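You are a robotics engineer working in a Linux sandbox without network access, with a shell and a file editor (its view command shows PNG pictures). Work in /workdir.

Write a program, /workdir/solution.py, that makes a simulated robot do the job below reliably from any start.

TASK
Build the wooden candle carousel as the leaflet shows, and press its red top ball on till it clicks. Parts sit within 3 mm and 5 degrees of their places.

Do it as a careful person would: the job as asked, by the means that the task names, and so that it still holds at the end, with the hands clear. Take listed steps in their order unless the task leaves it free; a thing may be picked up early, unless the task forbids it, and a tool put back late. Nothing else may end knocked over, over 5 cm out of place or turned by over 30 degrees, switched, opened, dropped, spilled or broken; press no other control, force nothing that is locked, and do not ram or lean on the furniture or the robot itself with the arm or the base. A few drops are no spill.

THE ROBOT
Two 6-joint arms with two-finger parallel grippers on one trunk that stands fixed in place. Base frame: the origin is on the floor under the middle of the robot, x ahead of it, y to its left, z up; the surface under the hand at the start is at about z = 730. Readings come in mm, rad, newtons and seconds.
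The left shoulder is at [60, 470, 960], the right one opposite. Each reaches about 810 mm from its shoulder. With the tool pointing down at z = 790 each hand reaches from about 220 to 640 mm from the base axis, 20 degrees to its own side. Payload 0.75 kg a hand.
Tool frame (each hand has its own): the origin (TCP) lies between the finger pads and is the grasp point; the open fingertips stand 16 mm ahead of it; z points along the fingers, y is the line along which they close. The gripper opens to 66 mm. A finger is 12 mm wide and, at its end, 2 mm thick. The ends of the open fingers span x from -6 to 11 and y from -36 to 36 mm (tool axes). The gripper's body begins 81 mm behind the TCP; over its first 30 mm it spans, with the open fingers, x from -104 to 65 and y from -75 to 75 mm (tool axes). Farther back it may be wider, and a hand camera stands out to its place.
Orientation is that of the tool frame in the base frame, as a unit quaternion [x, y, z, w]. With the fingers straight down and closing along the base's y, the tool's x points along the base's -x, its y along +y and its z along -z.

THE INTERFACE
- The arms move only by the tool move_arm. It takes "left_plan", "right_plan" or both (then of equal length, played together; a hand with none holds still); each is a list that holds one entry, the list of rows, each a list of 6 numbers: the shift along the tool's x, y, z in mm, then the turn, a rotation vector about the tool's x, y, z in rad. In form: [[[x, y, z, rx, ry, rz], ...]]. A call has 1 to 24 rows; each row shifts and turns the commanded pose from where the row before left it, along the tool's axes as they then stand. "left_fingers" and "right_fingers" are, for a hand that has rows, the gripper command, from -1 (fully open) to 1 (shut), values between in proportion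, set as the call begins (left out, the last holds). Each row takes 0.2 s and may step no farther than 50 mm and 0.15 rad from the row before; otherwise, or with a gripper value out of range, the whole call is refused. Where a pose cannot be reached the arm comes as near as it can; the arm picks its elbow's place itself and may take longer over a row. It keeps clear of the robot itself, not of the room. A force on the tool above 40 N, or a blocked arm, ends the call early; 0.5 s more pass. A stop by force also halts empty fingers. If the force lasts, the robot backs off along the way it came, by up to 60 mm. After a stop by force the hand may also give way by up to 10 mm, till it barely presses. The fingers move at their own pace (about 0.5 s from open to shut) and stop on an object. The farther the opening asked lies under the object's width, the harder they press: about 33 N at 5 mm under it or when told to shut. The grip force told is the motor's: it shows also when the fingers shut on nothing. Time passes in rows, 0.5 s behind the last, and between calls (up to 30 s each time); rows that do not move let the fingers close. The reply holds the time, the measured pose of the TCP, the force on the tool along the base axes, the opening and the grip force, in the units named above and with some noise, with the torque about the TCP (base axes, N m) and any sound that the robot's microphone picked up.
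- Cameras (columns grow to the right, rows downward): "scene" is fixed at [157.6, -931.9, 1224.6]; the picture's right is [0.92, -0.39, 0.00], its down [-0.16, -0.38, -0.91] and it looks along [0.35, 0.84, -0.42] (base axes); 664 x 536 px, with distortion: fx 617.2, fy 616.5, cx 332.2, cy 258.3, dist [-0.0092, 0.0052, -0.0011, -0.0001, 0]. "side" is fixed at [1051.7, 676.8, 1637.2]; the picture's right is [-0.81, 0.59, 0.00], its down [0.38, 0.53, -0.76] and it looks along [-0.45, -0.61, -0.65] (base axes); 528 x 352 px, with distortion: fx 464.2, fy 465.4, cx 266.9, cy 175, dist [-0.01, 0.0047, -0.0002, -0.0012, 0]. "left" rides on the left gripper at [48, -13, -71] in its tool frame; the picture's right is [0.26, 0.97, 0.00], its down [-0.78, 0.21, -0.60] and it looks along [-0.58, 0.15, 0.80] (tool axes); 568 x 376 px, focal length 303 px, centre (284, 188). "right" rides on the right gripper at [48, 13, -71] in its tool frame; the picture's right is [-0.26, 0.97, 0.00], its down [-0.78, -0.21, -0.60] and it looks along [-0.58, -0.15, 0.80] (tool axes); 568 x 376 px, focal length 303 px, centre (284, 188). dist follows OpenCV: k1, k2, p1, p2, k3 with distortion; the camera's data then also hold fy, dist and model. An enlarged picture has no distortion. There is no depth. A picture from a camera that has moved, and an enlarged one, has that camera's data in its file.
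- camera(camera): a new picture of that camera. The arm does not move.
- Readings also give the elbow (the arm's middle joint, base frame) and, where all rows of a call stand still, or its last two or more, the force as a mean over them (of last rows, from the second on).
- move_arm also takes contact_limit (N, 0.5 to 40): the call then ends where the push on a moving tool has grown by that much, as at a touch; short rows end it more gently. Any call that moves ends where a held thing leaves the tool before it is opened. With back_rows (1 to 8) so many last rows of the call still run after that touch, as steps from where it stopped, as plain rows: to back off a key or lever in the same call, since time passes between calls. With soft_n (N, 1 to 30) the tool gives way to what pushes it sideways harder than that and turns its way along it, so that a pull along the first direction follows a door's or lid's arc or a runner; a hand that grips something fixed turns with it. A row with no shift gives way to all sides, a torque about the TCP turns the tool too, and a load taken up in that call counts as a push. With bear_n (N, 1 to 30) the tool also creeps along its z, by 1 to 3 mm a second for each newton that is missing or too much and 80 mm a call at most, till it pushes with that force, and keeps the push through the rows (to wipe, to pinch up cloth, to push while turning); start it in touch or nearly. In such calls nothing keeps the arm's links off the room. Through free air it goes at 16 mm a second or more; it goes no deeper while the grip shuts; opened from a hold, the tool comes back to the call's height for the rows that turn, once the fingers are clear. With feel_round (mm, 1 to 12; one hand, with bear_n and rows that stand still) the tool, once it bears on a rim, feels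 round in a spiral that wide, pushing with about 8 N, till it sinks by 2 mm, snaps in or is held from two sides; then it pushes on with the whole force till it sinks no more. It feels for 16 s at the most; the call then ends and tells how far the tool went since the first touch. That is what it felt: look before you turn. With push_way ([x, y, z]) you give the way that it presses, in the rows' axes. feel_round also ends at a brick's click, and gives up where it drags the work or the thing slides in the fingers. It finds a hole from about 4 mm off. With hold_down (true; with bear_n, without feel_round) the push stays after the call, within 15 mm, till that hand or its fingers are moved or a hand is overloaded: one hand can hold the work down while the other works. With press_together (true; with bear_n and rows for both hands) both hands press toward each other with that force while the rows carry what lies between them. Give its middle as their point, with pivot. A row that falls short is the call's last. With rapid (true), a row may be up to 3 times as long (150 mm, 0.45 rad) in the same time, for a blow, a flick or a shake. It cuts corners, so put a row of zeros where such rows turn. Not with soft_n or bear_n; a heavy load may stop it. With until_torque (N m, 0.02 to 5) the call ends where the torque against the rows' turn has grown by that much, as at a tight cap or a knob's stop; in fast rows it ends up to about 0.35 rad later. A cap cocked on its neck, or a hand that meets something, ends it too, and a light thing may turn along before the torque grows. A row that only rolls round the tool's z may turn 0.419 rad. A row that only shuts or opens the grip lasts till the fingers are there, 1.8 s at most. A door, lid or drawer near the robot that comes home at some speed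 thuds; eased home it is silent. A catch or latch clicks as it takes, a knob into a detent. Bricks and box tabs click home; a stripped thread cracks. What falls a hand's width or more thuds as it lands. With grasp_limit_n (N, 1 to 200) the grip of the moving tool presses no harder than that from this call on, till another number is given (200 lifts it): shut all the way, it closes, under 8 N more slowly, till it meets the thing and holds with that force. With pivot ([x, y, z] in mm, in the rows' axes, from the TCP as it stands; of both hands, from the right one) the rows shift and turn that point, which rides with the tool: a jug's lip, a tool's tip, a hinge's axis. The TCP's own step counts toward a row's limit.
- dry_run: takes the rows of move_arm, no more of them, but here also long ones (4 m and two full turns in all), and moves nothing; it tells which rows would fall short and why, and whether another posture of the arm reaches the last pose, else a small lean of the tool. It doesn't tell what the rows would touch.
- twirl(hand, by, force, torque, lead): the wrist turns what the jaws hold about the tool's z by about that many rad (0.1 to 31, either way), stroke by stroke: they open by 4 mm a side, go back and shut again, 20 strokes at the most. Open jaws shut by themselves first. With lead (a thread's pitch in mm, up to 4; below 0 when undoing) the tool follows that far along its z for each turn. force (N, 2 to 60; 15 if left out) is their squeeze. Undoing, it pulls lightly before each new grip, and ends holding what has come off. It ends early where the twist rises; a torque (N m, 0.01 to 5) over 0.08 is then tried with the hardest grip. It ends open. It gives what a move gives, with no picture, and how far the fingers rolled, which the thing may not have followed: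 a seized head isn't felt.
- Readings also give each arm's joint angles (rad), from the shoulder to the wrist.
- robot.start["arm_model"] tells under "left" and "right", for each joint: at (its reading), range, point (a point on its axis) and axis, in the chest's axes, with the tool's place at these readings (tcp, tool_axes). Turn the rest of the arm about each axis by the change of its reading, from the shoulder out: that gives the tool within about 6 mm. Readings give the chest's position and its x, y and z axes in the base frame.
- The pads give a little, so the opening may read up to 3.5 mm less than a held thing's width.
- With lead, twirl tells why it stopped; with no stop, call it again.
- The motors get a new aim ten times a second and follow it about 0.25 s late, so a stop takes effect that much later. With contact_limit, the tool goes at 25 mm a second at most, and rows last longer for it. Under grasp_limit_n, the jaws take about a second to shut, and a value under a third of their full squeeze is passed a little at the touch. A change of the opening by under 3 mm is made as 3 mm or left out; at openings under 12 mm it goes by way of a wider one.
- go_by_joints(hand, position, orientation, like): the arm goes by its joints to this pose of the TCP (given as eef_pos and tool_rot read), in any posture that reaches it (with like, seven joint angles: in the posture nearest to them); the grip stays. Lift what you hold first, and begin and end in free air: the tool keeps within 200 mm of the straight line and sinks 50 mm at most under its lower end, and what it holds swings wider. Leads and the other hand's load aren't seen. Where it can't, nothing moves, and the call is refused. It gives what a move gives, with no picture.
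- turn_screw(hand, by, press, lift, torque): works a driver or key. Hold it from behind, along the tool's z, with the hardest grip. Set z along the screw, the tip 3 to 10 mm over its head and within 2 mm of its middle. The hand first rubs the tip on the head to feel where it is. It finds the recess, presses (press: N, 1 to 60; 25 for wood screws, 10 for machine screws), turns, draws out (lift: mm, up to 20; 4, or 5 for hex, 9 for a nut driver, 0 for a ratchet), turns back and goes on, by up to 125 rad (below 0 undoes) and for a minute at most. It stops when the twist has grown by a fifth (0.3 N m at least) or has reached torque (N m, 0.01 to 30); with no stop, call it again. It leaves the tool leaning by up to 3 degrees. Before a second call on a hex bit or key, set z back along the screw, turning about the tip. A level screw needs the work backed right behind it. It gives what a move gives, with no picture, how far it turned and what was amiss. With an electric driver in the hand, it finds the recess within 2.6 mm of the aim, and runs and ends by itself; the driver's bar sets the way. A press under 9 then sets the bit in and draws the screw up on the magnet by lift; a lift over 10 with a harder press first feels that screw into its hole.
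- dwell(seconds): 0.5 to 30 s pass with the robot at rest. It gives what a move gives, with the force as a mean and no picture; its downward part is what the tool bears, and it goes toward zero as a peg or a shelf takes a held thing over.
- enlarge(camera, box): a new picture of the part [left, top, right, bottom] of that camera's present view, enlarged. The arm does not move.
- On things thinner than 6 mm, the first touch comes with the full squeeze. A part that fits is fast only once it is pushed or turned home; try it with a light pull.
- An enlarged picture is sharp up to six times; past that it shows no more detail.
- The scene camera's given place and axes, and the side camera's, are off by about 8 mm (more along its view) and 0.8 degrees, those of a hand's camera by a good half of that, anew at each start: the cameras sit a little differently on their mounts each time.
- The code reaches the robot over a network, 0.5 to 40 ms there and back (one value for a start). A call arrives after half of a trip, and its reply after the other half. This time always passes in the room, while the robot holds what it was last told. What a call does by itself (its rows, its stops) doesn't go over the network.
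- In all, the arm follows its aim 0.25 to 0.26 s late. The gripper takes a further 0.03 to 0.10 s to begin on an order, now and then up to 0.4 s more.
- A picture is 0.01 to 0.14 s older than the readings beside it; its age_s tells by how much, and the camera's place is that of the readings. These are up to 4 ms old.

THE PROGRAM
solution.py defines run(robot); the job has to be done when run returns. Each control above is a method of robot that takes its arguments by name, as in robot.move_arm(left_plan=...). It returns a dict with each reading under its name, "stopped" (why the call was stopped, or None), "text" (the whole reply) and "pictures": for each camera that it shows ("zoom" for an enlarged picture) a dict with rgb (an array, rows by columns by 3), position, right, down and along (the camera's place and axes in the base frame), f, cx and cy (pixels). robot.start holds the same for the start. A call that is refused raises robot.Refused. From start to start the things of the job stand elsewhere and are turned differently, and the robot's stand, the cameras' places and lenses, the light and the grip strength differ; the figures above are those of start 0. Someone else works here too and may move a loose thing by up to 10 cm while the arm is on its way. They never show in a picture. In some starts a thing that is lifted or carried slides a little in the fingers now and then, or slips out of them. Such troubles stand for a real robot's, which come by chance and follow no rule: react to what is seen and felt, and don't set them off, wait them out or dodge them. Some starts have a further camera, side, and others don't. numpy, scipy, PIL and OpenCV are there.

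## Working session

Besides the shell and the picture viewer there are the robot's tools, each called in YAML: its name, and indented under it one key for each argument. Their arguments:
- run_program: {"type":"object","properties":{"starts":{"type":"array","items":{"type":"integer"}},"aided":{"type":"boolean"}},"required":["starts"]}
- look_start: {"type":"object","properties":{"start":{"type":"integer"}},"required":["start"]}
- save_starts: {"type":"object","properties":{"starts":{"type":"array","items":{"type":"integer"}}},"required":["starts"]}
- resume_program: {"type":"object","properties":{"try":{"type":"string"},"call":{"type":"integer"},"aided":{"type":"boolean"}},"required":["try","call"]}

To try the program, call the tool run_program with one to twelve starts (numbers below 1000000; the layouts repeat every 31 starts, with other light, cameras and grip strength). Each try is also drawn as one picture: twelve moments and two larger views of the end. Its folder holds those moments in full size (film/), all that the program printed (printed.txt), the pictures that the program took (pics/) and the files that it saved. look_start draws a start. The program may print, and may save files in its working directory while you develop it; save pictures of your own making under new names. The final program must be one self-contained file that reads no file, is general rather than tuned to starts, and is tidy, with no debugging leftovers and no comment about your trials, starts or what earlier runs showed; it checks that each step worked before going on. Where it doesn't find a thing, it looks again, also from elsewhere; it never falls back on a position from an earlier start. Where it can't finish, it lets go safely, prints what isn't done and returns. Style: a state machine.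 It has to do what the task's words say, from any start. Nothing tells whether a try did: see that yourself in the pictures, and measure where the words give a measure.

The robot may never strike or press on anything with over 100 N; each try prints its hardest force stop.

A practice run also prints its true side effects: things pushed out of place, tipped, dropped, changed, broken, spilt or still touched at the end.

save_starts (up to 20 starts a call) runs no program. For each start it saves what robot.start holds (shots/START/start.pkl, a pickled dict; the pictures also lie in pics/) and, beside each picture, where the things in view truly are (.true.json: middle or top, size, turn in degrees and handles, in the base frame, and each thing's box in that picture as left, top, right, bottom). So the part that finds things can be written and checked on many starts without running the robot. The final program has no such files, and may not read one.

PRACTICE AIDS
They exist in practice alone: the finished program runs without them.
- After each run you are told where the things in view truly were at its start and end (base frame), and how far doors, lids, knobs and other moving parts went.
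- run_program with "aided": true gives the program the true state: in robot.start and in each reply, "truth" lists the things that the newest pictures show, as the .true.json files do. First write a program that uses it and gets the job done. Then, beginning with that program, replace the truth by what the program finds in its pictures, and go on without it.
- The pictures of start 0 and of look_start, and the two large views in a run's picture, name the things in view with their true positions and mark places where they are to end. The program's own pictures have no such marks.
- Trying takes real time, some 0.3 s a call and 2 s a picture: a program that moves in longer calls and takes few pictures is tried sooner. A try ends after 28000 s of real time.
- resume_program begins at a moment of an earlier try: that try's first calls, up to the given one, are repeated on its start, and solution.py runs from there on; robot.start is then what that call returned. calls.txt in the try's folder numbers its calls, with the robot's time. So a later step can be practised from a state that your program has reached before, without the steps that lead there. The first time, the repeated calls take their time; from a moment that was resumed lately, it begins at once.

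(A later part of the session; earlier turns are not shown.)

```bash
cd /workdir && cat dev/e_arm.py
```

```text
# ---------------------------------------------------------------- the arms

SHOULDERS = {"left": np.array([60.0, 470, 960]), "right": np.array([60.0, -470, 960])}
TIP, PAD_X, OPEN = 16.0, 3.5, 66.0      # fingertips ahead of the TCP, their middle beside it, widest opening


def finger_section(depth):
    """A finger's extent at a depth behind its tip: along x, and outward from the tip's inner face."""
    return (np.interp(depth, [0, 66, 89], [-1.4, -28.5, -20]), np.interp(depth, [0, 48, 66, 89], [8.4, 18, 27.5, 20]),
            0.11 * depth, np.interp(depth, [0, 46, 76], [1.6, 23, 27.5]))


def finger_shape(side):
    """The front of a finger as its own camera sees it."""
    sections = [(depth, finger_section(depth)) for depth in (0, 40)]
    shape = Shape().solid([(x, side * y, 14.5 - depth) for depth, s in sections for x in s[:2] for y in s[2:]], BLACK)
    shape.edges = shape.edges[shape.edges[:, 2] > -24]
    shape.edges[:, 13] = OUTLINE
    return shape.done()


def hand_spheres():
    """Spheres (x, y, z, radius) that fill the shut hand, and the way each one moves as the fingers open."""
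    rows = []
    for depth in (1, 3.5, 6.5, 10, 14.5, 20, 27, 36, 48, 62, 78):
        x0, x1, y0, y1 = finger_section(depth)
        r = (y1 - y0) / 2
        for x in np.linspace(x0 + 0.8 * r, x1 - 0.8 * r, 4 if depth < 7 or depth > 50 else 3):
            rows += [(x, side * (y0 + r), TIP - depth, r, side) for side in (-1, 1)]
    rows += [(x, y, -87, 16, 0) for x in (-8, 8) for y in np.linspace(-63, 63, 7)]
    rows += [(x, side * y, z, r, 0) for side in (-1, 1) for x, y, z, r in
             [(-26, 18, -100, 16), (22, 16, -96, 14), (52, 16, -86, 13), (-80, 8, -120, 21), (-97, 8, -110, 20)]]
    rows += [(-10, 0, -120, 30, 0), (-52, 0, -122, 20, 0), (0, 0, -160, 40, 0), (0, 0, -200, 40, 0)]
    return np.array(rows)


HAND_SPHERES = hand_spheres()
FOREARM_STOPS, UPPER_ARM_STOPS = np.linspace(0, 0.85, 7)[:, None], np.linspace(0, 0.8, 5)[:, None]
RADII = np.r_[HAND_SPHERES[:, 3], [36] * len(FOREARM_STOPS), [48] * len(UPPER_ARM_STOPS)]
STIFFNESS = np.array([43, 265, 227, 10.4, 37, 10.4])              # of the joints, in N m a rad
PLAY_OF_JOINTS = np.array([3.1, 12.3, 5.3, 3.4, 4.4, 4.5]) / 1000   # half of each one's dead band, unloaded
JITTER = np.repeat([0.8, 0.0025], 3)                              # of the pose at which the motors aim
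JOINT_SETS = np.column_stack(grid(*[[0, 1]] * 6))[1:]
LOCAL_SPREAD = np.array([0.9, 0.9, 0.9, 0.003, 0.003, 0.003])    # what the calibration leaves unexplained


def hand_points(width):
    return HAND_SPHERES[:, :3] + np.outer(HAND_SPHERES[:, 4], Y) * width / 2


def picture_pose(picture):
    R = Rotation.from_matrix(np.c_[picture["right"], picture["down"], picture["along"]]).as_matrix()
    return pose(picture["position"], R)


class Setback(Exception):
    """A step did not go as planned."""


class Blocked(Setback):
    """There is no way to a posture."""


class Stopped(Setback):
    """A move ended early."""

    def __init__(self, why, arm=None):
        super().__init__(why)
        self.arm = arm


class Arm:
    """One arm: where its hand truly is, and moves that allow for the friction in its joints."""

    # Calibration: joint offsets, the shift and turn of the arm's root, and those of the hand on the wrist.
    SPREAD = np.r_[[0.02, 0.015, 0.015, 0.06, 0.03, 0.035], [15, 15, 4], [0.008] * 3, [1.0] * 3, [0.008] * 3]
    # Servo: the shift and turn of the true command from the one reckoned, and each joint's play and bias.
    SERVO_SPREAD = np.r_[[3] * 3, [0.006] * 3, [0.001, 0.003, 0.002, 0.001, 0.001, 0.001], [0.0005, 0.003, 0.002, 0.002, 0.002, 0.001]]

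    def __init__(self, robot, hand, sounds):
        self.robot, self.hand, self.shoulder, self.sounds = robot, hand, SHOULDERS[hand], sounds
        self.errors, self.doubt = np.zeros(18), np.diag(self.SPREAD ** 2)
        self.outlooks = []                             # postures from which it has looked over the table
        self.touch_up = np.eye(4)                      # what the latest pictures added to the calibration
        self.read(robot.start)
        self.way = np.zeros(6)                         # which way each joint is being driven
        self.play, self.bias, self.servo_doubt = PLAY_OF_JOINTS.copy(), np.zeros(6), np.diag(self.SERVO_SPREAD ** 2)
        self.command = self.q + 0.8 * self.lead(self.q, 0)
        self.mount = inv(forward(self.shoulder, self.q)) @ picture_pose(robot.start["pictures"][hand])
        self.hold = None                               # how it holds a part
        self.trail = np.array([self.q])                # the postures of its latest move

    @property
    def held(self):
        return self.hold and self.hold.part

    @property
    def grip(self):
        """The held part's pose in the tool's frame."""
        return inv(self.hold.T)

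    def read(self, reply):
        """Takes the joint angles from a reply, sharpened by the finer reading of the tool's pose."""
        q = np.delete(reply[self.hand + "_joint angles"], 2) * MIRROR[self.hand]
        T = pose(reply[self.hand + "_eef_pos"], Rotation.from_quat(reply[self.hand + "_tool_rot"]).as_matrix())
        weight = 1 / np.repeat([0.08, 0.0007], 3)
        A = np.vstack([jacobian(self.shoulder, q) * weight[:, None], np.eye(6) / 0.0006])
        miss = step_between(forward(self.shoulder, q), T, T[:3, 3]) * weight
        self.q = q + np.linalg.lstsq(A, np.r_[miss, np.zeros(6)], rcond=None)[0]
        self.width = reply[self.hand + "_width"]
        self.sounds += re.findall(r"\b(click|snap|pop)\b", " ".join(re.findall(r"heard:.*", reply["text"])))

    # ---- where the hand is

    def model(self, q, errors):
        flange = nudged(forward(self.shoulder, q + errors[..., :6]), errors[..., 6:12], self.shoulder)
        return flange @ pose(errors[..., 12:15], turn(errors[..., 15:]))

    def slopes(self, q, about):
        """How the tool's pose, taken about a point, changes with each calibration value."""
        varied = self.model(q, self.errors + 1e-5 * np.eye(18))
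        return step_between(self.model(q, self.errors), varied, about).T / 1e-5

    @property
    def tool(self):
        return self.touch_up @ self.model(self.q, self.errors)

    def solve(self, T):
        """The joint readings at which the tool has these poses."""
        wrist = pose(self.errors[12:15], turn(self.errors[15:]))
        root = self.touch_up @ nudged(np.eye(4), self.errors[6:12], self.shoulder)
        return inverse(self.shoulder, inv(root) @ T @ inv(wrist)) - self.errors[:6]

    def strain(self, q):
        """How awkward postures are: 0 when easy, about 1 for each joint near its limit, infinite beyond."""
        wrist_out = UPPER_ARM * np.sin(q[..., 1:2] + UPPER_BEND) + FOREARM * np.sin(q[..., 1:2] + q[..., 2:3])
        room = np.concatenate([np.minimum(q - Q_MIN, Q_MAX - q) / [0.3, 0.2, 0.65, 0.5, 0.4, 0.5], wrist_out / 100 - 1.1], -1)
        with np.errstate(invalid="ignore"):
            cost = np.maximum(1 - room, 0) ** 2 @ [2, 2, 6, 2, 2, 2, 2] + 0.03 * q[..., 3] ** 2 + 0.01 * q[..., 5] ** 2
            return np.where(np.all(room > 0.08, -1), cost, np.inf)

    def points(self, q, width):
        """The centres of the spheres that fill the arm, in one posture or many."""
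        _, joints, _ = chain(self.shoulder, q + self.errors[:6])
        root, elbow, wrist = (joints[..., k:k + 1, :] + self.errors[6:9] for k in (0, 2, 3))
        hand = apply(self.touch_up @ self.model(q, self.errors), hand_points(width))
        return np.concatenate([hand, elbow + FOREARM_STOPS * (wrist - elbow), root + UPPER_ARM_STOPS * (elbow - root)], -2)

    def spheres(self):
        return np.c_[self.points(self.q, self.width), RADII]

    def camera(self):
        """The prior on the pose of the hand's camera."""
        body, about = Body(self.hand, None, self.tool @ self.mount), self.tool[:3, 3]
        J = self.slopes(self.q, about)
        prior = Prior(body, 0, 0, about)
        prior.root = np.linalg.cholesky(J @ self.doubt @ J.T + np.diag(LOCAL_SPREAD ** 2))
        return prior

    def sighted(self, prior):
        """Takes the camera's fitted pose as true for the moves that follow, and betters the calibration by it."""
        camera, before = prior.body, self.errors
        J = self.slopes(self.q, prior.about)
        miss = step_between(self.model(self.q, self.errors) @ self.mount, camera.T, prior.about)
        surprise = miss @ np.linalg.solve(J @ self.doubt @ J.T + np.diag(LOCAL_SPREAD ** 2), miss)
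        sighting(self, camera, miss, surprise)  #dev
        self.doubt = self.doubt * np.clip(surprise / 25, 1, 4)
        expected = J @ self.doubt @ J.T + np.diag(LOCAL_SPREAD ** 2)
        gain = self.doubt @ J.T @ np.linalg.inv(expected)
        for _ in range(3):
            miss = step_between(self.model(self.q, self.errors) @ self.mount, camera.T, prior.about)
            self.errors = before + gain @ (miss + J @ (self.errors - before))
        self.doubt = self.doubt - gain @ (expected - camera.spread) @ gain.T + np.diag((0.015 * self.SPREAD) ** 2)
        self.touch_up = camera.T @ inv(self.model(self.q, self.errors) @ self.mount)

    # ---- moves

    def lead(self, q, way):
        """How far the command must lie from each joint to drive it this way, or with 0 to leave it at rest."""
        T, points, axes = chain(self.shoulder, q)
        weights = [(7.8, (points[1] + points[2]) / 2, 2), (6.9, (points[2] + points[3]) / 2, 3), (2.9, points[3], 4),
                   (7.4, apply(T, [-15, 0, -115]), 6)]
        load = sum(w * np.cross(axes, points - p)[:, 2] * (np.arange(6) < n) for w, p, n in weights) / 1000
        return way * (self.play + abs(load) * [0, 0.001, 0.0007, 0, 0, 0]) - load * [0, 0.0031, 0.0013, 0.011, 0.0035, 0] + self.bias

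    def learn(self, driven):
        """Betters the servo's values by where the driven joints have come to."""
        J = jacobian(self.shoulder, self.command)
        to_joints = np.linalg.inv(J)
        about_shoulder = np.eye(6)
        about_shoulder[:3, 3:] = np.cross(np.eye(3), forward(self.shoulder, self.command)[:3, 3] - self.shoulder).T
        H = np.c_[to_joints @ about_shoulder, -np.diag(self.way), -np.eye(6)]
        noise = (to_joints * JITTER ** 2) @ to_joints.T + 1e-6 * np.eye(6)
        miss = (self.q + self.lead(self.q, self.way) - self.command)[driven]
        expected = (H @ self.servo_doubt @ H.T + noise)[np.ix_(driven, driven)]
        if miss @ np.linalg.solve(expected, miss) < 60:
            gain = self.servo_doubt @ H[driven].T @ np.linalg.inv(expected)
            change = gain @ miss
            self.command, self.play, self.bias = self.command + H[:, :6] @ change[:6], self.play + change[6:12], self.bias + change[12:]
            self.servo_doubt = self.servo_doubt - gain @ expected @ gain.T
        self.servo_doubt += np.diag((0.05 * self.SERVO_SPREAD) ** 2)

    def send(self, commands, **options):
        """Takes the command through these joint angles, one row each."""
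        for k in range(0, len(commands), 24):
            batch = commands[k:k + 24]
            poses = forward(self.shoulder, np.vstack([self.command, batch]))
            steps = inv(poses[:-1]) @ poses[1:]
            rows = np.c_[steps[:, :3, 3], rotvec(steps[:, :3, :3])]
            reply = self.robot.move_arm(**{self.hand + "_plan": [rows.tolist()]}, **options)
            self.read(reply)
            said(self, reply)  #dev
            self.command = batch[-1].copy()
            if reply["stopped"] or "out of reach" in reply["text"]:
                self.command, self.servo_doubt = self.q.copy(), np.diag((2 * self.SERVO_SPREAD) ** 2)
                raise Stopped(f"the {self.hand} arm stopped: {reply['stopped'] or 'out of reach'}", self)

    def follow(self, path, pace=44.0, free=True, **options):
        """Moves the joints from where they are through the given readings, at most `pace` mm a row."""
        path = np.vstack([self.q, path])
        poses = forward(self.shoulder, path)
        between = step_between(poses[:-1], poses[1:], poses[:-1, :3, 3])
        effort = np.max([np.linalg.norm(between[:, :3], axis=1) / pace, np.linalg.norm(between[:, 3:], axis=1) / 0.11,
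                         abs(np.diff(path, axis=0)).max(1) / 0.14], 0)
        along = np.r_[0, np.cumsum(effort + 1e-9)]
        stops = np.linspace(0, along[-1], int(along[-1]) + 2)
        path = np.column_stack([np.interp(stops, along, joint) for joint in path.T])
        steps = np.diff(path, axis=0)
        ways = np.sign(steps) * (abs(steps) > 0.0004 / len(steps))
        leads = np.array([self.lead(q, way) for q, way in zip(path[1:], ways)])
        slack = leads[0] - (self.command - self.q)
        commands = np.vstack([self.command + 0.8 * slack, path[1:] + leads])[int(len(steps) == 1):]
        self.trail, self.way = path, ways[-1]
        self.send(self.within_rows(commands), **options)
        logged(self, path, 1, free)  #dev
        driven = self.way * (path[-1] - path[max(len(path) - 4, 0)]) > 0.0025
        if free and driven.any():
            self.learn(driven)

    def retreat(self):
        """Goes back a little along a move that ended early."""
        reached = np.argmin(np.linalg.norm(self.trail - self.q, axis=1))
        self.follow(self.trail[[max(reached - 1, 0), max(reached - 2, 0)]], 12.0, False)

    def within_rows(self, commands):
        """The same commands, with any step that is too long for a row split up."""
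        commands = np.vstack([self.command, commands])
        poses = forward(self.shoulder, commands)
        steps = step_between(poses[:-1], poses[1:], poses[:-1, :3, 3])
        counts = np.maximum(np.linalg.norm(steps[:, :3], axis=1) / 49, np.linalg.norm(steps[:, 3:], axis=1) / 0.147)
        return np.vstack([np.linspace(a, b, int(n) + 2)[1:] for a, b, n in zip(commands, commands[1:], counts)])

    def line(self, start, goal):
        """Joint readings along the straight way between two poses of the tool."""
        step = step_between(start, goal, start[:3, 3])
        count = int(np.linalg.norm(step * [1, 1, 1, 100, 100, 100]) / 6) + 2
        return self.solve(nudged(start, np.linspace(0, 1, count)[1:, None] * step, start[:3, 3]))

    def glide(self, goal, pace=12.0, **options):
        """Moves the tool straight to a pose nearby."""
        path = self.line(self.tool, goal)
        if not np.all((path > Q_MIN - 0.04) & (path < Q_MAX + 0.04)) or abs(np.diff(np.vstack([self.q, path]), axis=0)).max() > 0.5:
            raise Setback(f"the {self.hand} arm cannot reach there")
        self.follow(path, pace, **options)

    def edge(self, goal, point, free=True):
        """One short move toward a pose, true at a point that rides with the tool.

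        Only those joints are driven that do more good than their jitter does harm; friction holds the rest."""
        here, weight = apply(self.tool @ inv(goal), point), np.array([1, 1, 0.6, 45, 45, 45])
        J = self.slopes(self.q, here)[:, :6] * weight[:, None] * JOINT_SETS[:, None]
        low, high = np.clip(Q_MIN - self.q, -0.2, 0), np.clip(Q_MAX - self.q, 0, 0.2)
        miss, steps, cure = step_between(self.tool, goal, here) * weight, 0, np.linalg.pinv(J, 1e-3)
        for _ in range(2):
            steps = np.clip(steps + (cure @ miss[..., None])[..., 0], low, high)
            miss = step_between(self.touch_up @ self.model(self.q + steps, self.errors), goal, point) * weight
        jitter = np.sum((J @ np.linalg.inv(jacobian(self.shoulder, self.q)) * JITTER) ** 2, (1, 2))
        doubt = np.sum(np.sum(J ** 2, 1) * (self.play * np.where(steps * self.way > 0, 0.1, 0.3)) ** 2, 1)
        best = np.argmin(np.sum(miss ** 2, 1) + 0.6 * jitter + doubt + 0.03 * JOINT_SETS.sum(1))
        self.follow([self.q + steps[best]], 8.0, free)

    def reach(self, goal, point, within):
        """Glides to a pose, and edges on while a point that rides with the tool misses its place."""
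        self.glide(goal, 8.0)
        for _ in range(3):
            if np.linalg.norm(apply(self.tool @ inv(goal), point) - point) > within:
                self.edge(goal, point)

    def lean(self, q, force, point):
        """How far the command must lie beyond the joints for the hand to bear on a point with a force (N)."""
        torque = np.cross(point - forward(self.shoulder, q)[:3, 3], force)
        return jacobian(self.shoulder, q).T @ np.r_[force, torque] / 1000 / STIFFNESS

    def push(self, force, point, rows=5):
        """Leans on a point with a force for a moment."""
        lean = self.lean(self.q, force, point + forward(self.shoulder, self.q)[:3, 3] - self.tool[:3, 3])
        pressed = self.q + self.lead(self.q, np.clip(lean / 0.004, -1, 1)) + lean
        self.trail = np.array([self.q])
        self.send(self.within_rows(np.vstack([np.linspace(self.command, pressed, rows), pressed, pressed])))
        self.send(self.within_rows(np.linspace(pressed, self.q + self.lead(self.q, 0), 3)))

    def fingers(self, width, rows=1):
        """Sets the opening while the arm stands still; 0 shuts the fingers on what is between them."""
        self.send(np.tile(self.command, (rows, 1)), **self.opening(width))

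    def opening(self, width):
        return {self.hand + "_fingers": float(np.clip(1 - 2 * width / OPEN, -1, 1))}
```

```bash
cd /workdir && cat dev/i_plan.py
```

```text
# ---------------------------------------------------------------- what goes where, and how it is held

class Place:
    """Where a part belongs: its pose on the thing that bears it, and the heights over it at which it threads in."""

    def __init__(self, kind, host, T, *gates):
        self.kind, self.host, self.T, self.gates, self.depth = kind, host, T, gates, gates[0]


PLACES = ([Place("turntable", "base", stood(0, 0, 17.8, 60 * DEG), 10.2)]
          + [Place("tree", "turntable", pose(polar(PEG_RING, a, 17.8)), 7.2) for a in THIRDS]
          + [Place("post", "base", pose(polar(SOCKET_RING, a, 18.45)), 9.6) for a in THIRDS]
          + [Place("frame", "base", stood(0, 0, 152.9), 45.4, 18.7, 9.6)]
          + [Place("candle", "base", pose(polar(CUP_RING, a + np.pi, 16.25)), 12.75) for a in THIRDS]
          + [Place("hub", "turntable", stood(0, 0, 153.8, -30 * DEG), 26.7)]
          + [Place("vane", "hub", spin(a) @ stood(SLOT_RING, 0, 18), 11.4) for a in SIXTHS]
          + [Place("ball", "hub", stood(0, 0, 19.4), 7.3)])
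HOVER, STAND_OFF, LIFT = 16.0, 42.0, 30.0      # over a place, short of a grasp, and out of a holder
PLAY = 12.0                                    # how much wider than a part the fingers open
HANDOVER_COST, TURNING_COST, DETOUR_COST = 5.0, 2.0, 25.0
# Ways to take a part, each with its cost, the fingers' play, and the degrees by which they lean to one side.
MAKESHIFTS = [(0, PLAY, 0), (1.5, 7, 0)] + [(cost, play, side * lean) for cost, play, lean in [(2, 11, 14), (3.5, 8, 20), (5, 9, 27)]
                                            for side in (-1, 1)]
ORIENTATIONS = Rotation.random(500, random_state=0).as_matrix()


class Grasps:
    """The ways to hold a kind of part: poses of the tool in its frame, apart from the turns that repeat its shape."""

    def __init__(self, kind, spots, tilts, reaches, sides=24):
        """Each spot is (x, z, width, cost); the tips go past it by one of the reaches. A round part is tried from so many sides."""
        shape, repeats = SHAPES[kind], LOOKS[kind][2] or sides
        self.turns = spin(np.arange(repeats) * 2 * np.pi / repeats)
        round_spot = spots[0][0] == 0
        k, tilt, reach, offset, flip = grid(range(len(spots)), np.multiply(tilts, DEG), reaches,
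                                            np.arange(0, 360 / repeats, 15 if round_spot else 360) * DEG, [0] if round_spot else [0, np.pi])
        x, z, self.width, cost = np.array(spots, float)[k].T
        self.pad = np.column_stack([PAD_X + 0 * x, 0 * x, TIP - reach])
        self.T = spin(offset) @ pose(np.c_[x, 0 * x, z], axis_turn(1, np.pi + tilt)) @ spin(flip) @ pose(-self.pad)
        self.cost = cost + 0.25 * tilt ** 2 + 0.2 * (max(reaches) - reach)
        skin = cKDTree(shape.skin)
        for i, T in enumerate(self.T):
            for back, extra in ((0, 3), (10, PLAY), (20, PLAY), (35, PLAY)):
                points = apply(T, hand_points(self.width[i] + extra) - back * Z)
                if (skin.query(points)[0] - HAND_SPHERES[:, 3]).min() < 0.3:
                    self.cost[i] = np.inf
            local = apply(inv(T), shape.skin)          # what stands out beside the gripped faces must not come between the fingers
            wider = local[abs(local[:, 1]) > self.width[i] / 2 + 0.35]
            if (cdist(wider, hand_points(self.width[i])) - HAND_SPHERES[:, 3]).min(initial=np.inf) < 1.2:
                self.cost[i] = np.inf
        keep = np.isfinite(self.cost)
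        self.T, self.width, self.pad, self.cost = self.T[keep], self.width[keep], self.pad[keep], self.cost[keep]


TILTS = np.arange(-105, 106, 15)
GRASPS = {
    "turntable": Grasps("turntable", [(0, 135, 10, 0), (0, 90, 10, 0.2)], TILTS, [8]),
    "tree": Grasps("tree", [(0, 23.5, 20.2, 0), (0, 34.5, 16.4, 1.0)], TILTS, [6]),
    "post": Grasps("post", [(0, 126, 14.1, 0), (0, 72, 14.3, 0.3)], TILTS, [8, 4]),
    "frame": Grasps("frame", [(27, 5, 15.8, 0), (37, 5, 15.8, 0.4)], TILTS, [5]),
    "candle": Grasps("candle", [(0, 50, 13.9, 0), (0, 57, 13.9, 0.2), (0, 32, 13.9, 0.5)], np.arange(-90, 91, 7.5), [8, 4], 72),
    "hub": Grasps("hub", [(0, 10, 54, 0)], np.arange(-180, 180, 15), [6, 3]),
    "vane": Grasps("vane", [(25, 4.7, 12.2, 0), (20, 4.7, 12.2, 0), (14, 4.7, 12.2, 0), (5, 4.7, 12.2, 0.7)],
                   np.arange(-180, 180, 15), [4.7, 1]),
    "ball": Grasps("ball", [(0, 21.4, 21.8, 0), (0, 6, 14.1, 2)], np.arange(-135, 136, 15), [6, 3]),
}


def crowding(gap):
    """The cost of working with so little room (mm)."""
    with np.errstate(divide="ignore"):
        return np.where(gap > 1.2, 4 / gap + 14 / gap ** 2, np.inf)


def work_cost(space, tools, widths, rise, play=PLAY):
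    """The cost of working at each pose of the tool, from which it also backs off and rises."""
    arm, shape = space.arm, tools.shape[:-2]
    tools, widths = tools.reshape(-1, 4, 4), np.broadcast_to(widths, shape).ravel()
    ways = [tools @ pose(-back * Z) for back in (0, 15, STAND_OFF)] + [shifted(tools, share * rise * Z) for share in (0.4, 1)]
    q = arm.solve(np.array(ways))
    cost = arm.strain(q).max(0)
    cost[~(abs(q - q[0]).max((0, 2)) < 0.8)] = np.inf
    gap = np.full(len(cost), np.inf)
    for width in np.unique(widths):
        for postures, slack in zip(q, (0, 0.5, 3, 0, 1)):
            some = np.isfinite(cost) & (widths == width) & (gap > 1.2)
            if some.any():
                gap[some] = np.minimum(gap[some], space.clearance(postures[some], min(width + play, OPEN)) - slack)
    return (cost + crowding(gap)).reshape(shape)


def best_stroke(room, rotor, angle):
    """How to turn a rotor by as much of an angle as one stroke can: the angle, and the hold on it or on what it bears."""
    handles = room.built("vane") or [rotor] if rotor.name == "hub" else room.built("ball") * room.clicked + [rotor]
    shares = np.linspace(0, 1, int(abs(angle) / (22 * DEG)) + 2)[1:]
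    best = (np.inf, 0, None)
    for arm in room.arms:
        fixed = Space(room, arm, [rotor, *room.riders(rotor)], False)
        for part in handles:
            grasps = GRASPS[part.name]
            tools = part.T @ grasps.turns @ grasps.T[:, None]
            costs = work_cost(Space(room, arm, [part], False), tools, grasps.width[:, None], 0) + grasps.cost[:, None]
            i, k = np.unravel_index(np.argsort(costs, None)[:min(150, np.isfinite(costs).sum())], costs.shape)
            cost, before = costs[i, k], arm.solve(tools[i, k])
            for share in shares if len(i) else ():
                turned = nudged(tools[i, k], np.r_[0, 0, 0, angle * share * Z], rotor.p)
                q = arm.solve(turned)
                cost = np.where(abs(q - before).max(1) < 0.9, np.maximum(cost, work_cost(fixed, turned, grasps.width[i], 0)), np.inf)
                before, n = q, np.argmin(cost)
                best = min(best, (cost[n] + 8 * (1 - share), angle * share, Hold(arm, part, i[n], k[n])), key=first)
    return best[1:]


PARTED, SADDLE = 7.0, np.array([-16.6, 0, 4.7])     # fingers so far apart ride on a ball whose middle lies there


def best_press(room, ball):
    """The hand, and its pose, in which the lower edges of the parted fingers ride on the ball."""
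    tilt, azimuth = grid(np.array([62, 68, 74]) * DEG, np.arange(36) * 10 * DEG)
    middle, best = apply(ball.T, 21.4 * Z), (np.inf, None, None)
    tools = pose(middle, axis_turn(2, azimuth) @ axis_turn(1, np.pi + tilt)) @ pose(-SADDLE)
    for arm in room.arms:
        costs = work_cost(Space(room, arm, [ball], False), tools, PARTED, 25, 0) + 3 * abs(tilt - 68 * DEG)
        for k in np.flatnonzero(np.isfinite(costs)):
            q = arm.solve(tools[k])
            lean = arm.lean(q, -31 * Z, middle)
            best = min(best, (costs[k] + arm.strain(q + lean) + 8 * np.linalg.norm(lean), arm, tools[k]), key=first)
    note("press plan", best[0])  #dev
    if best[1] is None:
        raise Setback("no way to press the ball")
    return best[1:]


def best_lay(room, hold):
    """The pose of the tool at which a held part lies best on a free spot of a tray."""
    part, space = hold.part, Space(room, hold.arm, mind_other_arm=False)
    spots = np.vstack([apply(room.furniture[tray].T, np.column_stack(grid(np.arange(-100, 81, 30), np.arange(-90, 61, 30), [0])))
                       for tray in TRAYS])
    poses = np.vstack([np.vstack(lying(room, part.name, spot)) for spot in spots])
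    gap, turns = space.cloud.query(apply(poses, part.shape.skin[::12]))[0].min(1), GRASPS[part.name].turns
    tools = (shifted(poses[gap > 6], 1.5 * Z)[:, None] @ turns @ hold.T).reshape(-1, 4, 4)
    awkward = np.repeat((30 / gap + 2 * (1 - poses[:, 2, 2]))[gap > 6], len(turns))
    some = np.argsort(hold.arm.strain(hold.arm.solve(tools)) + awkward)[:3000]
    cost = work_cost(space, tools[some], hold.width, LIFT) + awkward[some]
    if not np.isfinite(cost).any():
        raise Setback(f"no room to lay the {part.name} down")
    return tools[some[np.argmin(cost)]]


class Hold:
    """One hand's grasp on a part."""

    def __init__(self, arm, part, i, k, skew=np.eye(4), play=PLAY):
        grasps = GRASPS[part.name]
        self.arm, self.part, self.index = arm, part, i
        self.T, self.width, self.pad = skew @ grasps.turns[k] @ grasps.T[i], grasps.width[i], grasps.pad[i]
        self.opened = min(self.width + play, OPEN)

    @property
    def tool(self):
        return self.part.T @ self.T


class Planner:
    """Chooses hands, grasps and places for one kind of part, as the room stands."""

    def __init__(self, room, kind, may_turn=False):
        self.room, self.kind, self.grasps = room, kind, GRASPS[kind]
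        self.places = [place for place in PLACES if place.kind == kind and all(part.place is not place for part in room.parts)]
        self.spaces = {arm: Space(room, arm, [a.held for a in room.arms], False) for arm in room.arms}
        self.offers = {}
        host, angles = room.built(self.places[0].host)[0], np.zeros(1)
        if may_turn and kind in ("tree", "vane"):
            angles = np.arange(-180, 180, ROTORS[host.name] / DEG / 2).round() * DEG
        costs = {arm: [] for arm in room.arms}
        for angle in angles:
            room.spin(host, angle)
            extra = angle and TURNING_COST * (0.7 + abs(angle) / 3 + abs(wrap(angle / ROTORS[host.name], 1)))
            for arm in room.arms:
                costs[arm].append(self.seat_costs(arm, self.grasps.T, self.grasps.width).min(2) + extra)
            room.spin(host, -angle)
        which = list(range(len(self.places)))
        if host is room.base:                          # the hardest place goes first, while its neighbours are still out of the way
            which = [np.argmax(np.min(list(costs.values()), (0, 1, 2)))]
        self.places, costs = [self.places[k] for k in which], {arm: np.array(costs[arm])[..., which].min(2) for arm in room.arms}
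        # For each hand and grasp: the cost of building the part in, and the rotor's turn that this needs.
        self.final = {arm: np.min(costs[arm], 0) + self.grasps.cost for arm in room.arms}
        self.angle = {arm: np.take(angles, np.argmin(costs[arm], 0)) for arm in room.arms}

    def seat_costs(self, arm, grasps, widths):
        """For each grasp, place and turn, the cost of building the part in."""
        seats = np.array([self.room.seat(place) for place in self.places])
        space = Space(self.room, arm, [a.held for a in self.room.arms], False)
        tools = seats[:, None] @ self.grasps.turns @ grasps[:, None, None]
        return work_cost(space, tools, widths[:, None, None], self.places[0].depth + HOVER)

    def best_seat(self, arm):
        """For the part in this hand: the cost, the place, and the part's turn in it."""
        costs = self.seat_costs(arm, inv(arm.grip)[None], np.array([arm.hold.width]))[0]
        j, k = np.unravel_index(np.argmin(costs), costs.shape)
        return costs[j, k], self.places[j], self.grasps.turns[k]

    def picks(self, arm, part, spurned):
        """For each grasp, the cost of taking a part by it, and the hold. Where room is short, the fingers
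        open less, and come at a vane from one side."""
        grasps, space, best = self.grasps, Space(self.room, arm, [part], False), {}
        for extra, play, lean in MAKESHIFTS[:2 if self.kind != "vane" else None]:
            if sum(cost < 3 + extra for cost, _ in best.values()) >= 12:
                break
            skew = nudged(np.eye(4), np.r_[0, 0, 0, lean * DEG * X], 4.7 * Z)
            tools = part.T @ skew @ grasps.turns @ grasps.T[:, None]
            costs = extra + work_cost(Space(self.room, arm, [], False) if lean else space, tools, grasps.width[:, None], LIFT, play)
            for tool in spurned:
                costs += 3 * (abs(tools - tool) * [1, 1, 1, 0.04] < 0.3).all((-1, -2))
            for i, k in enumerate(costs.argmin(1)):
                if costs[i, k] < best.get(i, (np.inf,))[0]:
                    best[i] = costs[i, k], Hold(arm, part, i, k, skew, play)
        return best.values()

    def best_pick(self, parts, spurned=()):
        """The cheapest way to get one of the parts to a place: its cost, the first hold, and the rotor's turn."""
        best, starts, detour = (np.inf, None, 0), {}, DETOUR_COST + np.min(list(self.final.values()))
        for part in parts:
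            for arm in self.room.arms:
                for cost, hold in self.picks(arm, part, spurned):
                    i = hold.index
                    best = min(best, (cost + self.final[arm][i], hold, self.angle[arm][i]), (cost + detour, hold, 0), key=first)
                    starts[arm, i] = min(starts.get((arm, i), (np.inf,)), (cost + self.grasps.cost[i], hold), key=first)
        cost, hold, _, onward = self.best_handover(starts.values(), best[0])
        return best if hold is None else (cost, hold, self.angle[onward.arm][onward.index])

    def best_handover(self, starts, limit):
        """The cheapest way under a limit from one of the holds, each with its cost, by way of the other hand.

        Returns the cost, the first hold, the posture in which it offers the part, and the second hold."""
        best, tries = (limit, None, None, None), 0
        pairs = [(cost + HANDOVER_COST + final, hold, j) for cost, hold in starts
                 for j, final in enumerate(self.final[self.room.other(hold.arm)]) if final < np.inf]
        for cost, hold, j in sorted(pairs, key=first):
            if cost + 2.5 > best[0] or tries > (10 if best[1] else 80):
                break
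            poses = inv(hold.T) @ self.grasps.turns @ self.grasps.T[j]
            gaps = self.hand_gaps(hold.width + 6, poses, min(self.grasps.width[j] + PLAY, OPEN))
            ks = [k for k in np.argsort(-gaps)[:8] if gaps[k] > 1.2]
            if ks and cost + 1 + crowding(gaps.max()) < best[0]:
                tries += 1
                extra, q, n = self.meeting(hold, poses[ks], crowding(gaps[ks]))
                best = min(best, (cost + extra, hold, q, Hold(self.room.other(hold.arm), hold.part, j, ks[n])), key=first)
        return best

    @staticmethod
    def hand_gaps(width, poses, other_width):
        """The least gap between a hand and another at each pose in its frame, also as either one backs off."""
        gaps, own = np.full(len(poses), np.inf), hand_points(width)
        for own_back, back in ((0, 0), (0, 15), (0, STAND_OFF), (15, 0), (STAND_OFF, 0)):
            for k in np.flatnonzero(gaps > 1.2):
                apart = cdist(apply(poses[k], hand_points(other_width) - back * Z), own - own_back * Z)
                gaps[k] = min(gaps[k], (apart - HAND_SPHERES[:, 3] - HAND_SPHERES[:, 3:4]).min() - (own_back + back) / 12)
        return gaps

    def meeting(self, hold, takes, extra):
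        """The cost of the best posture in which to offer a part, that posture, and which of the taker's poses suits it."""
        giver, taker = hold.arm, self.room.other(hold.arm)
        if giver not in self.offers:
            spots = self.room.base.p + np.column_stack(grid([-140, -70], [-130, 0, 130], [110, 180, 290]))
            offers = (pose(spots[:, None], ORIENTATIONS) @ pose(-TIP * Z)).reshape(-1, 4, 4)
            cost = work_cost(self.spaces[giver], offers, 20, 0) + (offers[:, 2, 3] - TABLE) / 250
            self.offers[giver] = offers[cost < 3.5], cost[cost < 3.5]
        offers, cost = self.offers[giver]
        tools = offers[:, None] @ takes
        cost = cost[:, None] + extra
        guess = cost + taker.strain(taker.solve(tools))
        m, n = np.unravel_index(np.argsort(guess, None)[:min(80, np.isfinite(guess).sum())], guess.shape)
        if not len(m):
            return np.inf, None, 0
        q, limbs = giver.solve(offers[m]), slice(len(HAND_SPHERES) - 14, None)
        apart = np.linalg.norm(giver.points(q, 30)[:, limbs, None] - taker.points(taker.solve(tools[m, n]), 30)[:, None, limbs], axis=-1)
        gap = np.minimum((apart - RADII[limbs, None] - RADII[limbs]).min((1, 2)),
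                         self.spaces[giver].clearance(q, 30, apply(inv(hold.T), hold.part.shape.skin[::6])))
        total = cost[m, n] + work_cost(self.spaces[taker], tools[m, n], 20, 0) + crowding((gap - 8) / 2)
        k = np.argmin(total)
        return total[k], q[k], n[k]
```

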